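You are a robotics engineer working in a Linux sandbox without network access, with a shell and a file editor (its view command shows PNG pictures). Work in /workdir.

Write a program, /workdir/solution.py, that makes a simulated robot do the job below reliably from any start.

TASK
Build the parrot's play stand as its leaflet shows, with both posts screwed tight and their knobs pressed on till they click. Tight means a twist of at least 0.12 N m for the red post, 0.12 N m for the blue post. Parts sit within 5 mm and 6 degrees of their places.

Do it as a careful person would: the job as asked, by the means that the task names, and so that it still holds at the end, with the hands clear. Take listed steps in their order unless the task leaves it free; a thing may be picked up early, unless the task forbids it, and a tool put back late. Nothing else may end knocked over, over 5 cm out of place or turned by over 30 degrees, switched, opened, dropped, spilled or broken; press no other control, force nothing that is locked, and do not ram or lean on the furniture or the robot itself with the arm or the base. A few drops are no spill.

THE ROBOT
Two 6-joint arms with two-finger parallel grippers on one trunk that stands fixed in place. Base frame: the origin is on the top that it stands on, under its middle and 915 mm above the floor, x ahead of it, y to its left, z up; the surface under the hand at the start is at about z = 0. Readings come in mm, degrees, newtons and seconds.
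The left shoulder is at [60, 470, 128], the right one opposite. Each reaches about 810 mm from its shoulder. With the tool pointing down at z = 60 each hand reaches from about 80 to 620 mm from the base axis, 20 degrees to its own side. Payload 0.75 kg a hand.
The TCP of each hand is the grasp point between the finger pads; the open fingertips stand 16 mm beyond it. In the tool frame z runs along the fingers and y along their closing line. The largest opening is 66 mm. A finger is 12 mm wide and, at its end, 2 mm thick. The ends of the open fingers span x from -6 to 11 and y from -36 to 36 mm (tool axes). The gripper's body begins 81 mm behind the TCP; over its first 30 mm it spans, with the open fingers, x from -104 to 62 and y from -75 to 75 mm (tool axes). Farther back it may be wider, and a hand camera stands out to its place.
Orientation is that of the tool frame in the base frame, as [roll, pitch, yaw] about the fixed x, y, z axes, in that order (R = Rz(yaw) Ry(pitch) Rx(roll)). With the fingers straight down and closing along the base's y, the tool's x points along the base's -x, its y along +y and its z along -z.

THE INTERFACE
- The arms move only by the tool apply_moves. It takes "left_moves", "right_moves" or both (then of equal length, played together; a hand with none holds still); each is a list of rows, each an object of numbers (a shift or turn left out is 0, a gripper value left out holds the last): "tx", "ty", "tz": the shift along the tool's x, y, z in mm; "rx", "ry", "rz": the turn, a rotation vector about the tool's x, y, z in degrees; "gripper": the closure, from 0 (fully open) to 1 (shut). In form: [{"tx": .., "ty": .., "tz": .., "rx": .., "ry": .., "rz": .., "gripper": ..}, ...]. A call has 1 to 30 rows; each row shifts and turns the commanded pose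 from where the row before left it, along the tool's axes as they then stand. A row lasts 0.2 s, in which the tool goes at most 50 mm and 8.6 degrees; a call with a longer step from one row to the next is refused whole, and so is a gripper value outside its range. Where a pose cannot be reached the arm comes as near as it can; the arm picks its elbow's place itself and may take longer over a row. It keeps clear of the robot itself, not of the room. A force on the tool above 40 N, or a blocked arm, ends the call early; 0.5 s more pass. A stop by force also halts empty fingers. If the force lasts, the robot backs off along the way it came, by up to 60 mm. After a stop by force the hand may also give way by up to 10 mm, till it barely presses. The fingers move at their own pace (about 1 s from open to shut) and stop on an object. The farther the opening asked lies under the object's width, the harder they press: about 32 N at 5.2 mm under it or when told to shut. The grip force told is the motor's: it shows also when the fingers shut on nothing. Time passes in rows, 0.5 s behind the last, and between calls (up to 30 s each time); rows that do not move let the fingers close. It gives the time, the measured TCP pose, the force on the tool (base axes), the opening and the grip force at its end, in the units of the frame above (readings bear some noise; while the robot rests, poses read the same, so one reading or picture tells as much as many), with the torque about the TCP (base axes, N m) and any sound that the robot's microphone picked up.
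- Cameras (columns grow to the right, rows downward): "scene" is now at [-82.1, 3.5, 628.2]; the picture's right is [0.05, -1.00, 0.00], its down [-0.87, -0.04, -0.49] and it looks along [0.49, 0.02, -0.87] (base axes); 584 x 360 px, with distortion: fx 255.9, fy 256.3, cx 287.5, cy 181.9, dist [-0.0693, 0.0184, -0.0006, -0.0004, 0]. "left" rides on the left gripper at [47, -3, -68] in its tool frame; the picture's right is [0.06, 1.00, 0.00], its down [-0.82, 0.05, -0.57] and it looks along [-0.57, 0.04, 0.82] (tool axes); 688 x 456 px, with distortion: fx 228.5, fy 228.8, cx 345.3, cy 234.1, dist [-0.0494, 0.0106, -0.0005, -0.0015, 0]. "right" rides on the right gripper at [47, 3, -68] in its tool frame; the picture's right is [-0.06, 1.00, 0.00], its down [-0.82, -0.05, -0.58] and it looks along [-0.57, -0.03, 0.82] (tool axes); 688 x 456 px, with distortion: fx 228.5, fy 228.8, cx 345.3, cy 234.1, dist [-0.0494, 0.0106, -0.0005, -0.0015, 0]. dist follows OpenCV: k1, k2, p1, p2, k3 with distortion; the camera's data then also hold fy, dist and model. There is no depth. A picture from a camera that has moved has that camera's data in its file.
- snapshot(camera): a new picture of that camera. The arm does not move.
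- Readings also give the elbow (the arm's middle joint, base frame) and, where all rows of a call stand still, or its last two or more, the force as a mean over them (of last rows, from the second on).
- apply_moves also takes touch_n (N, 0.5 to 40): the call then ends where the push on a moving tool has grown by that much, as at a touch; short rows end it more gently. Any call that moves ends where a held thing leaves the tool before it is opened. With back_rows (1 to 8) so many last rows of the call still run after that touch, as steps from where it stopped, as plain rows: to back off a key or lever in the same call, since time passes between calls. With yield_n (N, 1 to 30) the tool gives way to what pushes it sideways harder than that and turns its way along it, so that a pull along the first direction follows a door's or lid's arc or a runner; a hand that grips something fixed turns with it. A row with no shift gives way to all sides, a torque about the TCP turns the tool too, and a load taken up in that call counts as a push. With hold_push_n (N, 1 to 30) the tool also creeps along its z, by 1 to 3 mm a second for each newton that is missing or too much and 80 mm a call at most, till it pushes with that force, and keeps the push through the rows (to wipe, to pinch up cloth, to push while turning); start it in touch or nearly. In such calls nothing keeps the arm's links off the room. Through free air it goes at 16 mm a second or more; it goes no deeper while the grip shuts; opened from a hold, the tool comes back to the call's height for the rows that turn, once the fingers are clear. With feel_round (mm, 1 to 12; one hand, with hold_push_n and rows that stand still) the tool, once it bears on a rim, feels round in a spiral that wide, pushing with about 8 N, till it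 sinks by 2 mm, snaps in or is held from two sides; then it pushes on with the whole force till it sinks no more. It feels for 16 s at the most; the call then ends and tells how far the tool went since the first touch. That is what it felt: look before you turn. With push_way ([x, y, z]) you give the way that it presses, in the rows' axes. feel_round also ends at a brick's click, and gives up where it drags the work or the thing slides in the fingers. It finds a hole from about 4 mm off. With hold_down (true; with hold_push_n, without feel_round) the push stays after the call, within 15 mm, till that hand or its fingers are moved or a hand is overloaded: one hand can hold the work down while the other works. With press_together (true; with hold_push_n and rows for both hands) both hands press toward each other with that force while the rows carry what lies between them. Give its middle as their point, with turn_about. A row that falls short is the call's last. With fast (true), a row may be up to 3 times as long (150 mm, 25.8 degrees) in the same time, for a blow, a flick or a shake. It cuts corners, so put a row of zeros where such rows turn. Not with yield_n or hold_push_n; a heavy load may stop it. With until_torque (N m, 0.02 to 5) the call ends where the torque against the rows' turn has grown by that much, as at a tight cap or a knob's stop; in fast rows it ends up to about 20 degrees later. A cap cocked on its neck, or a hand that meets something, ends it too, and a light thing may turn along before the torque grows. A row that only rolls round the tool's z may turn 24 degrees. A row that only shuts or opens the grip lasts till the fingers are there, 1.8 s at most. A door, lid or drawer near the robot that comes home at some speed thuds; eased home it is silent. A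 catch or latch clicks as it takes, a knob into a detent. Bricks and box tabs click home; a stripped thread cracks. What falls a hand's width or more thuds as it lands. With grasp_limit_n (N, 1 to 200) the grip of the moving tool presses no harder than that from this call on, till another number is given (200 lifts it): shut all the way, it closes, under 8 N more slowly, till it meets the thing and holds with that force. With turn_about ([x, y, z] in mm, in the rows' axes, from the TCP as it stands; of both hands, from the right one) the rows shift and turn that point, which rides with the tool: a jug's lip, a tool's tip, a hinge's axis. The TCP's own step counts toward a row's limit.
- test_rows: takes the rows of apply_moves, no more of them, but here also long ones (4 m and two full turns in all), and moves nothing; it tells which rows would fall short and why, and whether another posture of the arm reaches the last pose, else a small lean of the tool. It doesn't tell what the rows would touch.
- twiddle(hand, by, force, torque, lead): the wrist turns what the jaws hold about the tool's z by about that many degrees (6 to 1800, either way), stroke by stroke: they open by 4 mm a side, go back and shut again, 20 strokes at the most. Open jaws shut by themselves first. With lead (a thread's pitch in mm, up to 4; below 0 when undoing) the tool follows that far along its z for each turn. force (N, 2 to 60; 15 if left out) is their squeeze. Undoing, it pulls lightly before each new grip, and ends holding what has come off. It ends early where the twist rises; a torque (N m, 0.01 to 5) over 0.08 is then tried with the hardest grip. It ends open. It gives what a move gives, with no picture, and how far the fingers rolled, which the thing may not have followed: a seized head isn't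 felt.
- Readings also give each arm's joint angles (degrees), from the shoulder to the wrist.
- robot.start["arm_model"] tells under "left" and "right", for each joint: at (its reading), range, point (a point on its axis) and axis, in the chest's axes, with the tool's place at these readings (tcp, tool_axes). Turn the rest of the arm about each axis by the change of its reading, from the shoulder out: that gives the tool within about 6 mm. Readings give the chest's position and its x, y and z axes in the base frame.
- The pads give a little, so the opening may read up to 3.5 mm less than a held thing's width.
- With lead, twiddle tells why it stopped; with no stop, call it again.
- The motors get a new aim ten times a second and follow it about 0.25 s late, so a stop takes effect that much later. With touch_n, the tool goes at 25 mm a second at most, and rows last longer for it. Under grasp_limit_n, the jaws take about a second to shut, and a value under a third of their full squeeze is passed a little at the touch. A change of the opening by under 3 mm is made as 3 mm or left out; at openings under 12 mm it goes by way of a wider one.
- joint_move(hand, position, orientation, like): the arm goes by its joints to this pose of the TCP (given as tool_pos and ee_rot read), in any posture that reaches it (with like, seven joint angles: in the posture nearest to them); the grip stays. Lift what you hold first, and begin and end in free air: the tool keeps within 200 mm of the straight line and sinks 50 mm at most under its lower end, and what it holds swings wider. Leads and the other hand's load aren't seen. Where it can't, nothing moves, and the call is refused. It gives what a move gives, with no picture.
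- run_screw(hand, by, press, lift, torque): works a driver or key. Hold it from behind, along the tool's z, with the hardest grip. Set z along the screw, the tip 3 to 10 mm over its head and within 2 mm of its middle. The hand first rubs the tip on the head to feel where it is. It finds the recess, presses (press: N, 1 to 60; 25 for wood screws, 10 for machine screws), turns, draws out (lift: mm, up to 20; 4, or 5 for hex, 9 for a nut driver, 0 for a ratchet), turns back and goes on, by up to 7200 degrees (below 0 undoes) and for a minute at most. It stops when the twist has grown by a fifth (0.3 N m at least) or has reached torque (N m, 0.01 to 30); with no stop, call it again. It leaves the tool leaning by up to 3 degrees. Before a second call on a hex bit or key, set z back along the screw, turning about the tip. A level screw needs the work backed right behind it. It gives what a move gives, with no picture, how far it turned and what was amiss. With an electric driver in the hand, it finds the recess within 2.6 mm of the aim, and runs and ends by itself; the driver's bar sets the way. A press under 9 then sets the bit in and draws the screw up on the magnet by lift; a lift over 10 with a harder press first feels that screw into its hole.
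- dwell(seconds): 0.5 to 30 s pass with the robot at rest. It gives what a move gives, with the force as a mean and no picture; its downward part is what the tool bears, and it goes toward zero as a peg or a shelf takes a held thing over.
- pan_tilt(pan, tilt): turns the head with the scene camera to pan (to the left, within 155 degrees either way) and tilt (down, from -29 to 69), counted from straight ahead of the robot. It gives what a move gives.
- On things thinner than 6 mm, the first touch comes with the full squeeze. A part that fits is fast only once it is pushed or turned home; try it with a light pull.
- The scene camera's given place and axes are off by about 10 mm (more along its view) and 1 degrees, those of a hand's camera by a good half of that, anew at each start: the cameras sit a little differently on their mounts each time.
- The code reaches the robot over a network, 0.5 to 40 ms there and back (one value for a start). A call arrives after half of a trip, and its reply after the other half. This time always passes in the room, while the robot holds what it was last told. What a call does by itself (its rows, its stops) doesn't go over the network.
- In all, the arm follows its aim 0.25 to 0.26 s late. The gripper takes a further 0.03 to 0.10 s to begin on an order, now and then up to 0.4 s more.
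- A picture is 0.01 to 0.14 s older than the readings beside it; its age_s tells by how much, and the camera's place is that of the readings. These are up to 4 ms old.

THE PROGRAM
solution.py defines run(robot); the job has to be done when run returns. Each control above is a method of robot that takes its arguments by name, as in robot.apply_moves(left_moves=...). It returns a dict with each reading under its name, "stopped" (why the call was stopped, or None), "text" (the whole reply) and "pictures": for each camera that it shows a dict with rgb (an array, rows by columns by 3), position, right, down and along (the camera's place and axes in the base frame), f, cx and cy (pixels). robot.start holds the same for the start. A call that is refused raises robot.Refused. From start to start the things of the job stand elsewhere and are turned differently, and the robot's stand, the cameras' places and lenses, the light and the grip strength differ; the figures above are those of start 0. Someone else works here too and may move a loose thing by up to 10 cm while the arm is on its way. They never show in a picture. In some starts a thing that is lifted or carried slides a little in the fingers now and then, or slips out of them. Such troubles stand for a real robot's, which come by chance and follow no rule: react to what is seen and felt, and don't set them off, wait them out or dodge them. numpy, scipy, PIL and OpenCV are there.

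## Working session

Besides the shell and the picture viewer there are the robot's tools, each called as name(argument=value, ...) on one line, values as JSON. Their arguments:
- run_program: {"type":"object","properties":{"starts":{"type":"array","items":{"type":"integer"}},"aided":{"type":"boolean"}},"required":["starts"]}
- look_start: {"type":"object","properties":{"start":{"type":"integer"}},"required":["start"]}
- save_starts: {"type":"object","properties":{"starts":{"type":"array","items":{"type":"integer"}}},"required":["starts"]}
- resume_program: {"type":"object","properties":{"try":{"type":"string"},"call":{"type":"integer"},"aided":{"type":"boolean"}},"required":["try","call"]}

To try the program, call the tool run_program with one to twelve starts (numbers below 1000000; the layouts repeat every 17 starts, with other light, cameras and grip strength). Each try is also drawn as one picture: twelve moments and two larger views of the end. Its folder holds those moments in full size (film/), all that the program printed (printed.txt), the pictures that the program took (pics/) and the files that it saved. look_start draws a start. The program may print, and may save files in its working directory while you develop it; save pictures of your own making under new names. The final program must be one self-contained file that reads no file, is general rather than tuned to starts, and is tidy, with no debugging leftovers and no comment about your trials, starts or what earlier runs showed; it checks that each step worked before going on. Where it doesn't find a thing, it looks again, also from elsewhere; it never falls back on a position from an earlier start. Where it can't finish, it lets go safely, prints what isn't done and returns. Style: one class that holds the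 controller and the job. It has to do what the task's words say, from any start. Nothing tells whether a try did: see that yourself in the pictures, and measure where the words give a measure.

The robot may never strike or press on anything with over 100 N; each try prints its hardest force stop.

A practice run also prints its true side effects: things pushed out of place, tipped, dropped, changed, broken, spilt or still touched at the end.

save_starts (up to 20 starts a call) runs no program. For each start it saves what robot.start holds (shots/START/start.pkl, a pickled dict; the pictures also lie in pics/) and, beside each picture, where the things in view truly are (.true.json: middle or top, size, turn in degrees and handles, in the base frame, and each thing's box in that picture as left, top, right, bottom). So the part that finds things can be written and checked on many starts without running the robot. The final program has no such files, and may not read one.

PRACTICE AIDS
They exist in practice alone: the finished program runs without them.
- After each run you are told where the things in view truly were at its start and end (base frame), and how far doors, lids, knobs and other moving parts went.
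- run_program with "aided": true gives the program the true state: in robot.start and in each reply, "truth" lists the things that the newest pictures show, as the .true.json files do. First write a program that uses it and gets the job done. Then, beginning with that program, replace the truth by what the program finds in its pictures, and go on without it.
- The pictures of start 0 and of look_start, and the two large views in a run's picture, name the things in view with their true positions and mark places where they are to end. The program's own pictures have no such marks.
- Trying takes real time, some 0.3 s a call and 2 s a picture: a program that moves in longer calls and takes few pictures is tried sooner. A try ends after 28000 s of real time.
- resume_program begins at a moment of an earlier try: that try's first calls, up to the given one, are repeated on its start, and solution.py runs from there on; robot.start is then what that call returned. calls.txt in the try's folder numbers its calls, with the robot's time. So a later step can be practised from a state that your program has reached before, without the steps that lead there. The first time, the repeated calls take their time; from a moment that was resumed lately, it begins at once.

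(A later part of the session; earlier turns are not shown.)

View /workdir/dev/c.png

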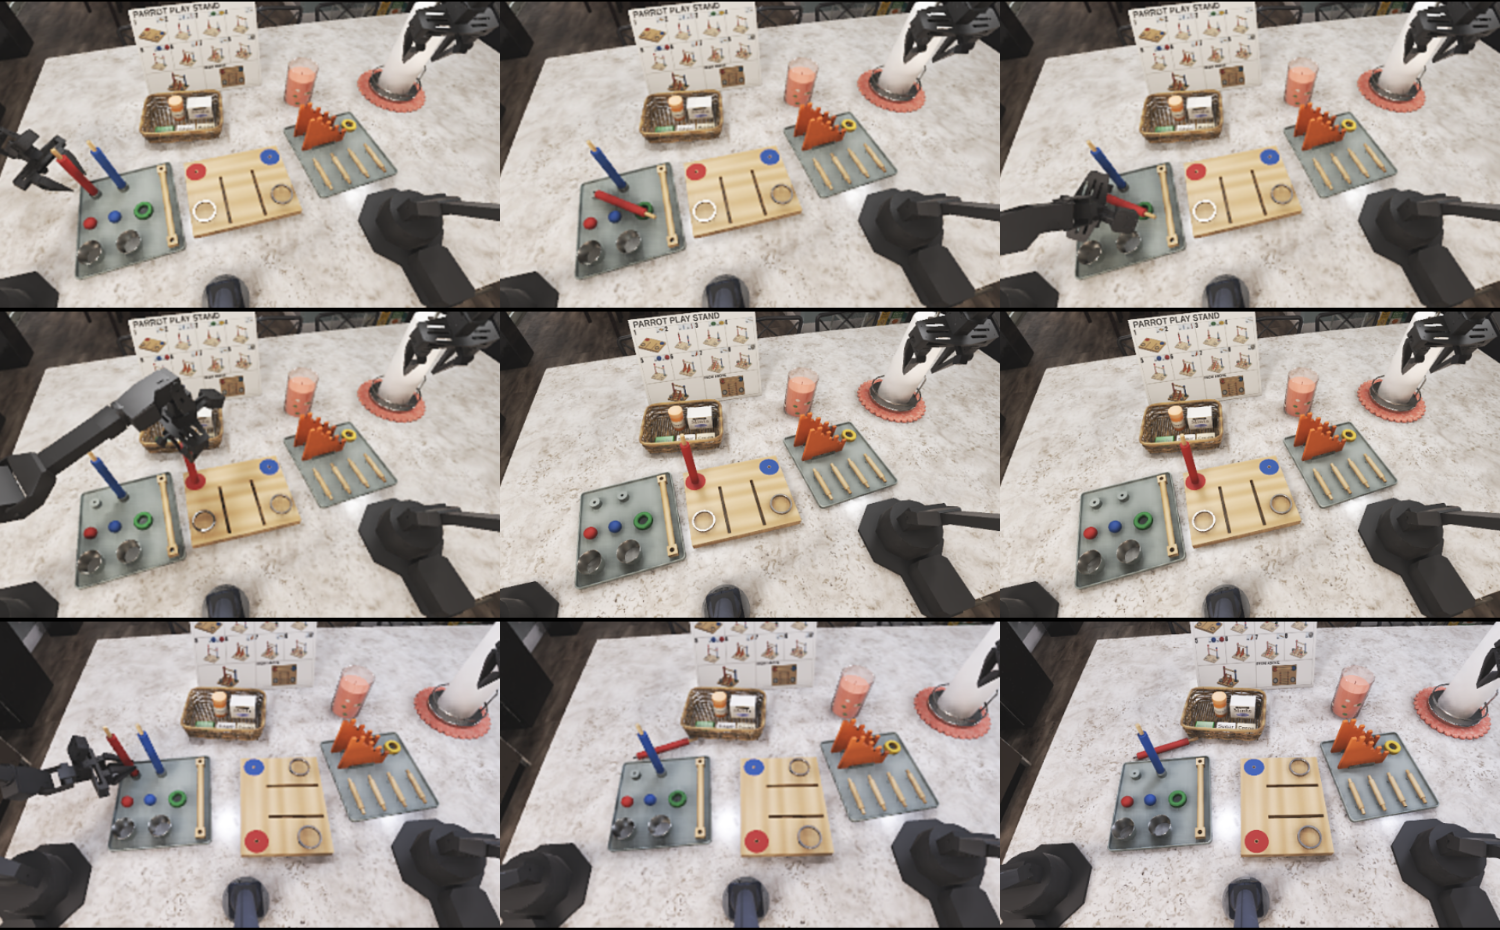

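```bash
cd /workdir && ls && wc -l src/*.py && ls runs | tail -12 && df -h . | tail -1
```

```text
dev
pics
runs
shots
solution.py
src
src_035
src_038
src_042
src_044
src_old
start0
   114 src/a_geometry.py
   183 src/b_shapes.py
   110 src/c_parts.py
   180 src/d_vision.py
   152 src/e_arm.py
   335 src/f_belief.py
   261 src/g_motion.py
    65 src/h_survey.py
   355 src/i_handling.py
   219 src/j_job.py
  1974 total
043_start21
043_start23
043_start25
043_start26
043_start27
043_start28
043_start6
044_start35
044_start41
045_start41
046_start36
046_start38
/dev/vda        252G   11G   72G  13% /
```

```bash
cd /workdir && cat src/i_handling.py
```

```text
    # ------------------------------------------------------------ steering by sight

    def other(self, arm):
        return self.arms[HANDS[arm.hand == 'left']]

    def tool_for(self, arm, node, place):
        return place if node is arm.tool else place @ inverse(node.place)

    def look_both(self, arm):
        """Looks with a hand's camera, and with the other one if it is watching; each thing keeps its better match."""
        self.look(arm.hand)
        if self.watching:
            matches = [(thing.share, thing.shown) for thing in self.known()]
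            self.look(self.other(arm).hand)
            for thing, match in zip(self.known(), matches):
                thing.share, thing.shown = max(match, (thing.share, thing.shown), key=lambda match: match[0] * min(match[1], 15))

    def after_contact(self, arm):
        self.loosen(self.base, (0.5, 0.5, 0, 0, 0, 0.2))
        self.allow_slip(arm, 0.7)
        self.look_both(arm)

    def offsets(self, arm, node, goal, landing=False):
        """How a node, the tool or what it holds, lies to a goal.

        errors holds the sideways misses of its two ends, its tilt and its height, and rates how each joint changes
        them.  With landing, the misses and the tilt are those that it would have if the shoulder alone lowered it there.
        """
        place, slopes = self.locate(node)
        joints, misses = slopes[:, arm.at[:6]], apply(place, node.ends) - apply(goal, node.ends)
        shifts = np.array([joints[:3] + cross(joints[3:].T, end).T for end in apply(place, node.ends)])
        both = np.c_[np.r_[misses[:, :2].ravel(), gap(goal, place)[3:5], misses[:, 2].mean()],
                     np.vstack([*shifts[:, :2], joints[3:5], shifts[:, 2].mean(0)])]
        if landing:
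            both[:6] -= np.outer(both[:6, 2], both[6] / both[6, 2])
        return Record(errors=both[:, 0], rates=both[:, 1:], aside=sideways(both[:, 0]), tilt=length(both[4:6, 0]),
                      height=both[6, 0], lowest=misses[:, 2].min(), highest=misses[:, 2].max())

    def approach(self, arm, node, goal, now, height, leave):
        """Takes a step toward a pose so high over the goal: by the wrist if that will do, else by the whole arm."""
        errors = now.errors - height * np.eye(7)[6]
        if now.aside > 45 or now.tilt > 30:
            raise Trouble(f'the {arm.hand} hand is far from where it should be')
        change = trim(errors, now.rates, WRIST)
        if abs((errors + now.rates @ change)[6]) > leave:
            change = trim(errors, now.rates, WRIST + SHOULDER_JOINT)
        rest = errors + now.rates @ change
        if now.aside < 6 and abs(errors[6]) < 12 and sideways(rest) < 0.4 and length(rest[4:6]) < 1.4:
            self.creep(arm, change)
        else:
            self.glide(arm, self.tool_for(arm, node, shifted(goal, height * Z)), 6.0)

    def steer(self, arm, node, goal, within, tries=3, looked=False, target=None):
        """Brings a node to the pose that goal() gives, with a look before each step; a target has to stay in its place."""
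        for attempt in range(tries + 3):
            if attempt or not looked:
                self.look(arm.hand)
            if target and target.share < 0.3 and target.shown > 15:
                raise Trouble(f'the {target.name} is not where it was')
            now, leave = self.offsets(arm, node, goal()), max(within, 1.8)
            self.report('  miss', now.errors, now.aside)
            spare = 2.0 * max(attempt - tries + 1, 0)
            if now.aside < within + spare and max(abs(now.height), now.tilt) < leave + spare:
                return
            self.approach(arm, node, goal(), now, 0, leave - 0.5)
        raise Trouble(f'the {arm.hand} hand does not get where it should')

    def reach(self, arm, tool):
        q = self.joints_to(arm, tool)
        if leeway(q - arm.errors[:6]) < -2.5:
            raise Trouble(f'the {arm.hand} arm cannot reach')
        self.travel(arm, q)

    def back_off(self, arm, distance):
        self.glide(arm, self.where(arm.tool) @ pose(-distance * Z))

    def lift(self, arm, height):
        """Raises the tool straight up, or by the shoulder alone where the arm is too far stretched for that."""
        tool = shifted(self.where(arm.tool), height * Z)
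        if self.reaches(arm, tool):
            self.glide(arm, tool, 10.0, free=False)
        else:
            self.creep(arm, height / self.offsets(arm, arm.tool, tool).rates[6, 1] * SHOULDER_JOINT, free=False)

    # ------------------------------------------------------------ taking and leaving

    def descents(self, thing, tools, rise):
        """The ways of the tool that lower a part from so high to where the tool has these poses, and back off from it."""
        led = shifted(tools[..., None, :, :], np.linspace(rise, 0, int(rise / 45) + 2)[:, None] * Z)
        return np.concatenate([led, led[..., -1:, :, :] @ pose(-thing.style.back * Z)], -3)

    def rate_descents(self, arm, thing, tools, rise):
        return self.rate(arm, self.descents(thing, tools, rise), thing.style.width + 15)[0]

    def choose(self, thing, start, end, rise):
        """The best way to take a part at start, given that it is to be lowered to end from so high."""
        best, style = Record(cost=np.inf), thing.style
        holds = style.turns @ style.holds[:, None]
        taken = start @ holds
        for arm in self.arms.values():
            costs, _ = self.rate(arm, np.stack([taken @ pose(-style.back * Z), taken, shifted(taken, 30 * Z)], 2), style.opening)
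            usable = np.flatnonzero(costs.min(1) < np.inf)
            for kind, onward in zip(usable, self.rate_descents(arm, thing, end @ holds[usable], rise)):
                cost = style.costs[kind] + costs[kind].min() + onward.min()
                if cost < best.cost:
                    best = Record(cost=cost, arm=arm, hold=style.holds[kind], turn=style.turns[costs[kind].argmin()])
        return best

    def check_hold(self, arm):
        """Looks at the held part, which may have slid down between the fingers by more than a look would follow."""
        thing, held, picture = arm.held, arm.held.place, self.take_picture(arm.hand)
        self.allow_slip(arm, 1)
        self.look(arm.hand, picture)
        before, down = self.memory(), -self.where(arm.tool)[2, :3] * [1, 0, 1]
        best = Record(merit=(2 * thing.share - 0.92) * thing.shown + 4, belief=before, match=(thing.share, thing.shown))
        self.report('  slide', 0, best.merit, thing.share, thing.shown)
        for slide in (7, 14, 22, 30):
            self.put(thing, shifted(held, slide * down), np.full(6, 0.5), arm.tool)
            self.covariance[np.ix_(thing.at[:3], thing.at[:3])] += np.outer(4 * down, 4 * down)
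            self.allow_slip(arm, 2)
            self.study(arm.camera, picture, [thing], self.other_arms(arm.hand))
            merit = (2 * thing.share - 1) * thing.shown
            self.report('  slide', slide, merit, thing.share, thing.shown)
            if merit > best.merit and thing.share > 0.6:
                best = Record(merit=merit, belief=self.memory(), match=(thing.share, thing.shown))
            self.recall(before)
        self.recall(best.belief)
        thing.share, thing.shown = best.match

    def take(self, thing, way):
        """Picks a part up."""
        arm, style = way.arm, thing.style
        self.park(self.other(arm))
        arm.closure = 1 - style.opening / OPEN

        def hold(back=0.0):
            return self.where(thing) @ way.turn @ way.hold @ pose(-back * Z)

        self.reach(arm, hold(style.back))
        self.loosen(thing, (1.5, 1.5, 0, 0, 0, turnable(thing.form, thing.place)))
        picture = self.look(arm.hand)
        self.report('at hand', thing.share, thing.shown)
        if thing.share < 0.65 and self.has_moved(arm.hand, picture, thing) or thing.share < 0.4:
            raise Trouble(f'the {thing.name} is not where it was')
        self.steer(arm, arm.tool, lambda: hold(style.back), 2.5, 2, looked=True, target=thing)
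        self.glide(arm, hold(), 8.0)
        self.steer(arm, arm.tool, hold, 1.5, 2, target=thing)
        self.grip(arm, 0, grasp_limit_n=200)
        self.report('gripped', thing.name, arm.opening, self.reading[arm.hand + '_finger_force'])
        if not -6 < arm.opening - style.width < 3:
            raise Trouble(f'the fingers have missed the {thing.name}')
        start = self.where(thing) @ way.turn
        self.put(thing, inverse(self.where(arm.tool)) @ start, np.full(6, 1.2), arm.tool)
        arm.held, arm.grasped = thing, arm.opening
        self.lift(arm, 30)
        self.check_hold(arm)
        self.report('in hand', gap(inverse(way.hold), thing.place))
        risen = self.offsets(arm, thing, start)
        if risen.highest < 6:
            self.let_go(arm)
            self.put(thing, start, (3, 3, 0.7, 0.5, 0.5, 3 * turnable(thing.form, start)))
            raise Trouble(f'the {thing.name} has slid back to where it was')
        if risen.lowest < 22:
            self.lift(arm, 35 - risen.lowest)

    def carry(self, arm, ends, rise):
        """Takes the held part to so high over the best of these poses, and tells which that is."""
        thing = arm.held
        for attempt in range(3):
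            held = thing.place
            tools = ends @ inverse(held)
            costs = self.rate_descents(arm, thing, tools, rise)
            if costs.min() == np.inf:
                raise Trouble(f'the {thing.name} cannot be put there as it is held')
            self.reach(arm, shifted(tools[costs.argmin()], rise * Z))
            self.check_hold(arm)
            self.report('slid', gap(held, thing.place), thing.share, thing.shown)
            if length(gap(held, thing.place).reshape(2, 3)).max() < 7:
                break
        return costs.argmin()

    def let_go(self, arm, parent=None):
        """Opens the fingers round the held part, and backs off from it."""
        thing, arm.held = arm.held, None
        place = self.where(thing) if parent is None else inverse(self.where(parent)) @ self.where(thing)
        self.put(thing, place, np.full(6, 1.5), parent)
        self.grip(arm, thing.style.width + 15)
        self.back_off(arm, thing.style.back)
        self.look_both(arm)

    def free_spots(self, thing):
        """Lists of poses at which a part could rest: on the base, and then on the bare table between the arms."""
        lies = thing.form.lies[0][None] if thing.kind != 'post' else about(2, np.arange(0, 360, 45.0)) @ thing.form.lies[1]
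        others = [other for other in self.known() if other is not thing and other is not self.base]
        spots = (self.where(self.base) @ pose(lattice([0], (-70, -30), [BASE_TOP]))[:, None] @ lies).reshape(-1, 4, 4)
        yield [spot for spot in spots if self.room(moved_spheres(spot, thing.form.beads), others).min() > 15 and thing.kind != 'post']
        for arm in self.arms.values():
            self.park(arm)
        picture = self.look('scene')
        xs, ys = np.arange(20.0, 520, 4), np.arange(-260.0, 260, 4)
        pixels = pixels_of(picture, lattice(xs, ys, [0])).reshape(len(xs), len(ys), 2)
        light, strength = [cv2.medianBlur(sample(image, pixels), 5) for image in (picture.light, picture.strength)]
        bare = (light > np.percentile(light, 85) - 0.17) & (strength < 0.11) & in_view(picture, pixels)
        room = 4 * cv2.distanceTransform(np.pad(bare, 1).astype(np.uint8), cv2.DIST_L2, 5)[1:-1, 1:-1]
        spots = (pose(lattice(xs[::4], ys[::4], [0]))[:, None] @ lies).reshape(-1, 4, 4)
        beads = moved_spheres(spots, thing.form.beads)
        spots = spots[(sample(room, (beads[..., 1::-1] - [ys[0], xs[0]]) / 4) > beads[..., 3] + 8).all(1)]
        yield spots[np.argsort(np.max([length(spots[:, :3, 3] - shoulder) for shoulder in SHOULDERS.values()], 0))][:40]

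    def hand_over(self, thing, worth):
        """Sets a part down at a spot from where it can be taken to its seat, if both ways cost less than it is worth."""
        best = (worth, None, None)
        for spots in self.free_spots(thing):
            for spot in spots:
                onward = self.choose(thing, spot, self.seat_of(thing), thing.style.rise)
                way = self.choose(thing, self.where(thing), spot, 25) if onward.cost < best[0] else onward
                if way.cost + onward.cost < best[0]:
                    best = (way.cost + onward.cost, way, spot)
            if best[1]:
                break
        _, way, spot = best
        if way:
            self.report('hand over', best[0], spot[:3, 3], way.arm.hand)
            self.take(thing, way)
            self.set_down(way.arm, spot[None])

    def set_down(self, arm, spots):
        """Leaves the held part at the best of these spots.  The fingertips stand out under a post that is laid down."""
        thing = arm.held
        ends, gap_left = (np.asarray(spots)[:, None] @ thing.style.turns).reshape(-1, 4, 4), 7 * (thing.kind == 'post')
        spot = ends[self.carry(arm, shifted(ends, gap_left * Z), 25)]
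        self.steer(arm, thing, lambda: shifted(spot, (15 + gap_left) * Z), 4.0, 1)
        spot = pose(np.r_[self.where(thing)[:2, 3], spot[2, 3]], spot[:3, :3])
        self.glide(arm, self.tool_for(arm, thing, shifted(spot, (gap_left - 2) * Z)), 4.0, free=False)
        self.let_go(arm)
        self.put(thing, spot, (3, 3, 0.7, 0.3, 0.3, 3 * turnable(thing.form, spot)))
        self.look(arm.hand)

    def put_aside(self, arm):
        """Leaves the held part at any free spot."""
        for spots in self.free_spots(arm.held):
            try:
                if len(spots):
                    return self.set_down(arm, spots)
            except Trouble:
                if not arm.held:
                    raise
        raise Trouble(f'there is no room to put the {arm.held.name} down')

    # ------------------------------------------------------------ fitting

    def seat_of(self, thing):
        return self.where(self.base) @ thing.seat

    def is_seated(self, thing):
        """Whether a part is believed to rest at its seat, fast or not."""
        if not thing.found or self.holder(thing):
            return False
        place = inverse(self.seat_of(thing)) @ self.where(thing)
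        ends = apply(place, thing.ends)
        misses = min(ends - thing.ends, ends[::-1] - thing.ends, key=lambda misses: length(misses).max())
        upright = thing.kind == 'rung' or angle_between(place[:3, 2], Z) < 6
        return upright and length(misses[:, :2]).max() < 5 and -4 < misses[:, 2].min() and misses[:, 2].max() < thing.style.rest + 4

    def hover(self, arm, goal, within):
        """Brings the held part just over goal(), to where it is about to land on it."""
        for attempt in range(8):
            now = self.offsets(arm, arm.held, goal(), landing=True)
            self.report('  aim', now.errors, now.aside)
            if now.aside < within + 0.9 and now.tilt < 1.6 and 0.7 < now.lowest and now.height < 11 or attempt == 7:
                return now
            self.approach(arm, arm.held, goal(), now, 4.5 + now.height - now.lowest, 2.5)
            self.look_both(arm)

    def work_in(self, arm, goal, depth, rubs=RUBS):
        """Rubs the held part about on what it bears on till it has sunk so far under goal(); tells whether it did.

        Each rub aims so far short along the part's x, and swings it so far along its x, along its y and about its z.
        """
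        for rub in (*rubs, None):
            self.after_contact(arm)
            aim = goal(rub[0] if rub else 0)
            now = self.offsets(arm, arm.held, aim)
            self.report('rim', now.errors, now.highest)
            if now.highest < -depth or not rub or now.aside > 6 or now.tilt > 5:
                return now.highest < -depth
            across = unit(np.cross(Z, np.diff(apply(aim, arm.held.ends), axis=0)[0]))[:2]
            swings = np.array([np.tile(aim[:2, 0], 2), np.tile(aim[:2, 1], 2), np.r_[across, -across]]) * np.c_[list(rub[1:])]
            steps = [trim(np.r_[errors, 0, 0, 0], now.rates, WRIST, level=True) for errors in (now.errors[:4], *swings)]
            self.wiggle(arm, steps[0] - (0.9 + max(now.lowest, 0)) / now.rates[6, 1] * SHOULDER_JOINT, np.array(steps[1:]))

    def pass_rim(self, arm, seat, rim, within):
        """Lowers the held part past a rim; seat(height) gives its pose that high over its seat."""
        def goal(short):
            return shifted(seat(rim), aside) @ pose(-short * np.sign(cant) * X) @ about(1, cant)

        thing, style = arm.held, arm.held.style
        cants = style.cant * np.array(BOTH)
        cant = cants[self.rate(arm, (seat(rim) @ about(1, cants) @ inverse(thing.place))[:, None], arm.opening)[0].argmin()]
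        drift = np.zeros(3)
        for attempt in range(7):
            aside = 0.35 * np.sqrt(attempt) * turn(137 * attempt * Z) @ X - drift
            now = self.hover(arm, lambda: goal(style.rubs[0][0]), within)
            change = trim(np.r_[now.errors[:6], 0], now.rates, WRIST)
            self.creep(arm, change - (now.highest + now.rates[6] @ change + 3.5) / now.rates[6, 1] * SHOULDER_JOINT, free=False)
            if self.work_in(arm, goal, 2.2, style.rubs):
                return
            now = self.offsets(arm, thing, seat(rim))
            drift[:2] = np.clip(0.5 * drift[:2] + 0.25 * (now.errors[:2] + now.errors[2:4]), -1.2, 1.2)
            self.lift(arm, 6 - min(now.lowest, 0))
            self.after_contact(arm)
            if self.rate_descents(arm, thing, self.tool_for(arm, thing, seat(0))[None], rim)[0] == np.inf:
                raise Trouble(f'the {thing.name} has turned too far in the fingers')
        raise Trouble(f'the {thing.name} does not go in')

    def fetch(self, thing):
        """Takes a part so that it can be brought to its seat, by way of the other hand if need be."""
        for attempt in range(2):
            way = self.choose(thing, self.where(thing), self.seat_of(thing), thing.style.rise)
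            if way.cost < (np.inf if attempt else 8):
                self.report('way', thing.name, way.cost, way.arm.hand, way.hold[:3, 3])
                return self.take(thing, way)
            if not attempt:
                self.hand_over(thing, way.cost - 2)
        raise Trouble(f'no hand can take the {thing.name} to its place')

    def bring(self, arm):
        """Takes the held part to its seat and leaves it there."""
        thing, style = arm.held, arm.held.style
        spin = style.turns[self.carry(arm, self.seat_of(thing) @ style.turns, style.rise)]

        def seat(height):
            return shifted(self.seat_of(thing) @ spin, height * Z)

        self.checkpoint('hover')
        way = self.descents(thing, self.tool_for(arm, thing, seat(0)), style.rise)
        self.watching = style.within[-1] < 1 and self.watch(self.other(arm), apply(seat(style.rims[-1] + 3), style.ends), way)
        self.look_both(arm)
        if self.base.share < 0.3 and self.base.shown > 40:
            self.base.found = False
            raise Trouble('the base is not where it was')
        for rim, within in zip(style.rims, style.within):
            self.pass_rim(arm, seat, rim, within)
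        for height in np.linspace(rim - 5, style.rest - 2.5, int(rim / 45) + 2)[1:]:
            self.glide(arm, self.tool_for(arm, thing, seat(height)), 5.0, free=False)
            if height > style.rest:
                self.after_contact(arm)
        if not self.work_in(arm, lambda short: seat(style.rest + 3), 0):
            raise Trouble(f'the {thing.name} does not go all the way down')
        self.let_go(arm, self.base)
        self.watching = False
        self.report('left at', gap(seat(0), self.where(thing)), thing.share, thing.shown)
        if not self.is_seated(thing) or thing.share < 0.35 and thing.shown > 15:
            raise Trouble(f'the {thing.name} has not stayed in its place')
```

```bash
cd /workdir && cat src/j_job.py
```

```text
    # ------------------------------------------------------------ screwing

    def roll(self, arm, by, pace=23.0, **options):
        """Turns the last joint alone, and tells why it stopped early if it did."""
        count = min(int(abs(by) / pace) + 1, 30)
        arm.aim = arm.aim @ about(2, by)
        amiss = self.note(self.robot.apply_moves(**{arm.hand + '_moves': [{'rz': by / count}] * count}, **options))
        if amiss:
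            self.guess_aim(arm)
        return amiss

    def twist(self, arm, post, by, pace, torque):
        """Grips the post from above and turns it; tells whether the twist rose by torque."""
        def grasp():
            tool = self.where(arm.tool)
            return pose(apply(self.where(post), SCREW_HOLD[:3, 3]), align(tool[:3, 2], -Z) @ tool[:3, :3])

        self.steer(arm, arm.tool, grasp, 1.2)
        self.grip(arm, 0, grasp_limit_n=200)
        if not -6 < arm.opening - post.style.width < 3:
            raise Trouble(f'the fingers have missed the {post.name}')
        before = arm.q[5]
        stopped = self.roll(arm, by, pace, until_torque=torque)
        self.report('twist', torque, arm.q[5] - before, self.reading[arm.hand + '_torque'][2], bool(stopped), gap(post.seat, post.place)[2])
        self.grip(arm, 40)
        self.loosen(post, (0.1, 0.1, 1.5, 0.3, 0.3, 0))
        self.loosen(self.base, (1.5, 1.5, 0, 0, 0, 0.7))
        if stopped and 'torque' not in stopped and 'left the tool' not in stopped:
            raise Trouble(stopped)
        return bool(stopped) and 'torque' in stopped

    def screw(self, post):
        """Screws a post that stands in its hole down till it is tight."""
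        def height():
            return gap(post.seat, post.place)[2]

        rise = gap(self.seat_of(post), self.where(post))[2]
        self.put(post, shifted(post.seat, rise * Z), (0.3, 0.3, 1.5, 0.5, 0.5, 0), self.base)
        held = ANY_YAW @ SCREW_HOLD
        ways = np.vstack([np.stack([held @ pose(away), held], 1) for away in (-88 * Z, 40 * X - 25 * Z, -40 * X - 25 * Z)])
        costs = {hand: self.rate(arm, self.where(post) @ ways, 40)[0] for hand, arm in self.arms.items()}
        arm = self.arms[min(HANDS, key=lambda hand: costs[hand].min())]
        near, on = ways[costs[arm.hand].argmin()]
        if costs[arm.hand].min() == np.inf:
            raise Trouble(f'no hand can turn the {post.name}')
        self.report('screw', arm.hand, costs[arm.hand].min(), near[:3, 3])
        self.park(self.other(arm))
        arm.closure = 1 - 40 / OPEN
        self.reach(arm, self.where(post) @ near)
        self.steer(arm, arm.tool, lambda: self.where(post) @ near, 4.0, 2)
        self.glide(arm, self.where(post) @ on, 8.0)
        for stroke in range(8):
            self.expect_free(self.roll(arm, -150 - arm.q[5]))
            if self.twist(arm, post, 300, 23 if height() > 3 else 10, 0.1):
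                self.expect_free(self.roll(arm, np.clip(arm.q[5], -150, 90) - arm.q[5] - 1))
                post.fast = (self.twist(arm, post, 28, 4, 0.17) or self.twist(arm, post, 22, 4, 0.13)) and height() < 2
                if post.fast:
                    break
        self.look(arm.hand)
        self.report('height', gap(post.seat, post.place))
        self.expect_free(self.roll(arm, self.joints_to(arm, self.where(post) @ on)[5] - self.posture(arm)[5]))
        self.glide(arm, self.where(post) @ near)
        if not post.fast:
            raise Trouble(f'the {post.name} does not get tight')

    # ------------------------------------------------------------ pressing

    def bear(self, arm, force):
        """Makes the tool push down with about that force, by commanding each joint as far as it will trail."""
        tool, points, axes = links(arm.hand, arm.q)
        load = burdens(arm.hand, arm.q)
        extra = (cross(apply(tool, 16 * Z) - points, -force / 1000 * Z) * axes).sum(1)
        lead = np.clip(extra / 0.5, -1, 1)
        aim = links(arm.hand, arm.q + (arm.trail * np.c_[load - extra, lead, lead * np.abs(load - extra)]).sum(1))[0]
        return self.command(arm, [*between(arm.aim, aim, 3), aim, aim])

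    def press(self, knob):
        """Presses a knob that stands on its pin down with the fingertips, till it clicks."""
        def over(height):
            return shifted(pose(self.where(knob)[:3, 3]) @ tool, height * Z)

        tools = np.array([hold_at(27 * Z, lean, depth=16) @ pose(-min(lean / 2.5, 4) * X) for lean in (0, 10, 20, 30)])
        tools = (ANY_YAW @ tools[:, None]).reshape(-1, 4, 4)
        ways = np.stack([shifted(tools, self.where(knob)[:3, 3] + height * Z) for height in (25, 4)], 1)
        costs = {hand: self.rate(arm, ways, 8)[0] + angle_between(tools[:, :3, 2], -Z) / 12 for hand, arm in self.arms.items()}
        arm = self.arms[min(HANDS, key=lambda hand: costs[hand].min())]
        tool = tools[costs[arm.hand].argmin()]
        if costs[arm.hand].min() == np.inf:
            raise Trouble(f'no hand can press the {knob.name}')
        self.report('press', arm.hand, costs[arm.hand].min(), angle_between(tool[:3, 2], -Z))
        self.park(self.other(arm))
        self.grip(arm, 8)
        self.reach(arm, over(25))
        self.steer(arm, arm.tool, lambda: over(25), 4.0, 1)
        self.glide(arm, over(6), 5.0)
        self.steer(arm, arm.tool, lambda: over(5), 1.2)
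        self.glide(arm, over(-3), 3.0, free=False)
        for force in (10, 17, 24, 30, 36):
            if self.clicked or self.bear(arm, force):
                break
            self.report('bear', force, self.reading[arm.hand + '_contact_force'], gap(over(0), self.where(arm.tool)))
        knob.fast = self.clicked
        self.glide(arm, over(25), 5.0, free=False)
        self.loosen(knob, (0.5, 0.5, 2, 0, 0, 0))
        self.loosen(self.base, (1.5, 1.5, 0, 0, 0, 0.7))
        self.look(arm.hand)
        self.report('knob at', gap(knob.seat, knob.place))
        if not knob.fast:
            raise Trouble(f'the {knob.name} does not click')

    # ------------------------------------------------------------ the job

    def draw_back(self, arm):
        """Gets a hand clear of whatever it is close to, with what it holds."""
        clearance = self.clearances(arm, self.posture(arm)).min()
        if arm.held:
            now = self.offsets(arm, arm.held, self.seat_of(arm.held))
            over_seat = length(gap(self.seat_of(arm.held), self.where(arm.held))[:2]) < 15
            self.lift(arm, max(25 * (clearance < 12), over_seat * (arm.held.style.rise - now.height)))
        elif clearance < 12:
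            self.grip(arm, arm.opening + 17 * (arm.closure > 0.95))
            for distance in (70, 35):
                if self.reaches(arm, self.where(arm.tool) @ pose(-distance * Z)):
                    return self.back_off(arm, distance)

    def confirm(self, thing):
        """Makes sure where a thing is: by a look at where it was, or else by a search."""
        if not (thing.found and self.is_there(thing)):
            self.search(thing, apply(self.where(thing), thing.form.middle)[:2])

    def recover(self, thing, regrip):
        """Gets the hands clear after trouble with a part, and makes sure where things are."""
        self.watching = False
        for arm in self.arms.values():
            self.draw_back(arm)
        self.confirm(self.base)
        if not self.holder(thing):
            self.confirm(thing)
        elif regrip:
            self.put_aside(self.holder(thing))

    def check_on_parts(self):
        """Looks over the table from the head for things that are no longer where they were."""
        picture = self.look('scene')
        self.report('scene', ' '.join('%s:%d/%d' % (t.name[0] + t.name.split()[-1][0], 100 * t.share, t.shown) for t in self.known()))
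        for thing in self.known():
            if thing.parent is None and thing.share < 0.3 and thing.shown > 12 and self.has_moved('scene', picture, thing):
                self.confirm(thing)

    def install(self, thing):
        """Puts a part in its place and makes it fast, starting over after each trouble."""
        for attempt in range(6):
            try:
                if attempt or not thing.found:
                    self.recover(thing, regrip=attempt % 2 == 0)
                if not self.is_seated(thing):
                    if not self.holder(thing):
                        self.check_on_parts()
                        self.fetch(thing)
                    self.clicked = False
                    self.bring(self.holder(thing))
                if not thing.fast:
                    (self.screw if thing.kind == 'post' else self.press)(thing)
                self.checkpoint('DONE ' + thing.name)
                return
            except (Trouble, self.robot.Refused) as trouble:
                print(f'Trouble with the {thing.name}: {trouble}')
                self.report('TROUBLE', trouble)
                self.checkpoint('trouble')
        if not self.is_seated(thing):
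            raise Trouble(f'the {thing.name} could not be put in its place')

    def inspect(self):
        """Looks the stand over with both hands; a part that neither sees in its place counts as lost."""
        shares = {}
        for arm in self.arms.values():
            self.park(self.other(arm))
            picture = self.view(arm, self.where(self.base)[:2, 3], 450)
            if picture:
                self.look(arm.hand, picture)
                for thing in self.known():
                    if thing.shown > 15:
                        shares[thing.name] = max(thing.share, shares.get(thing.name, 0))
        self.report('inspect', {name: round(float(share), 2) for name, share in shares.items()})
        for name, share in shares.items():
            self.things[name].found = share > 0.25

    def left_to_do(self):
        return [thing for thing in map(self.things.get, seats()) if not (self.is_seated(thing) and thing.fast)]

    def build(self):
        self.survey()
        self.checkpoint('survey')
        for thing in self.left_to_do():
            self.install(thing)
        self.inspect()
        for thing in self.left_to_do():
            self.install(thing)

    def finish(self):
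        """Leaves nothing in the hands, takes them out of the way and says what is not done."""
        for arm in self.arms.values():
            try:
                self.draw_back(arm)
                if arm.held:
                    self.put_aside(arm)
                self.park(arm)
            except (Trouble, self.robot.Refused) as trouble:
                print(trouble)
        names = [thing.name for thing in self.left_to_do()]
        print('Not done: ' + ', '.join(names) if names else 'The play stand is built.')

    def run(self):
        try:
            self.build()
        except (Trouble, self.robot.Refused) as trouble:
            print(f'Giving up: {trouble}')
        self.finish()
```

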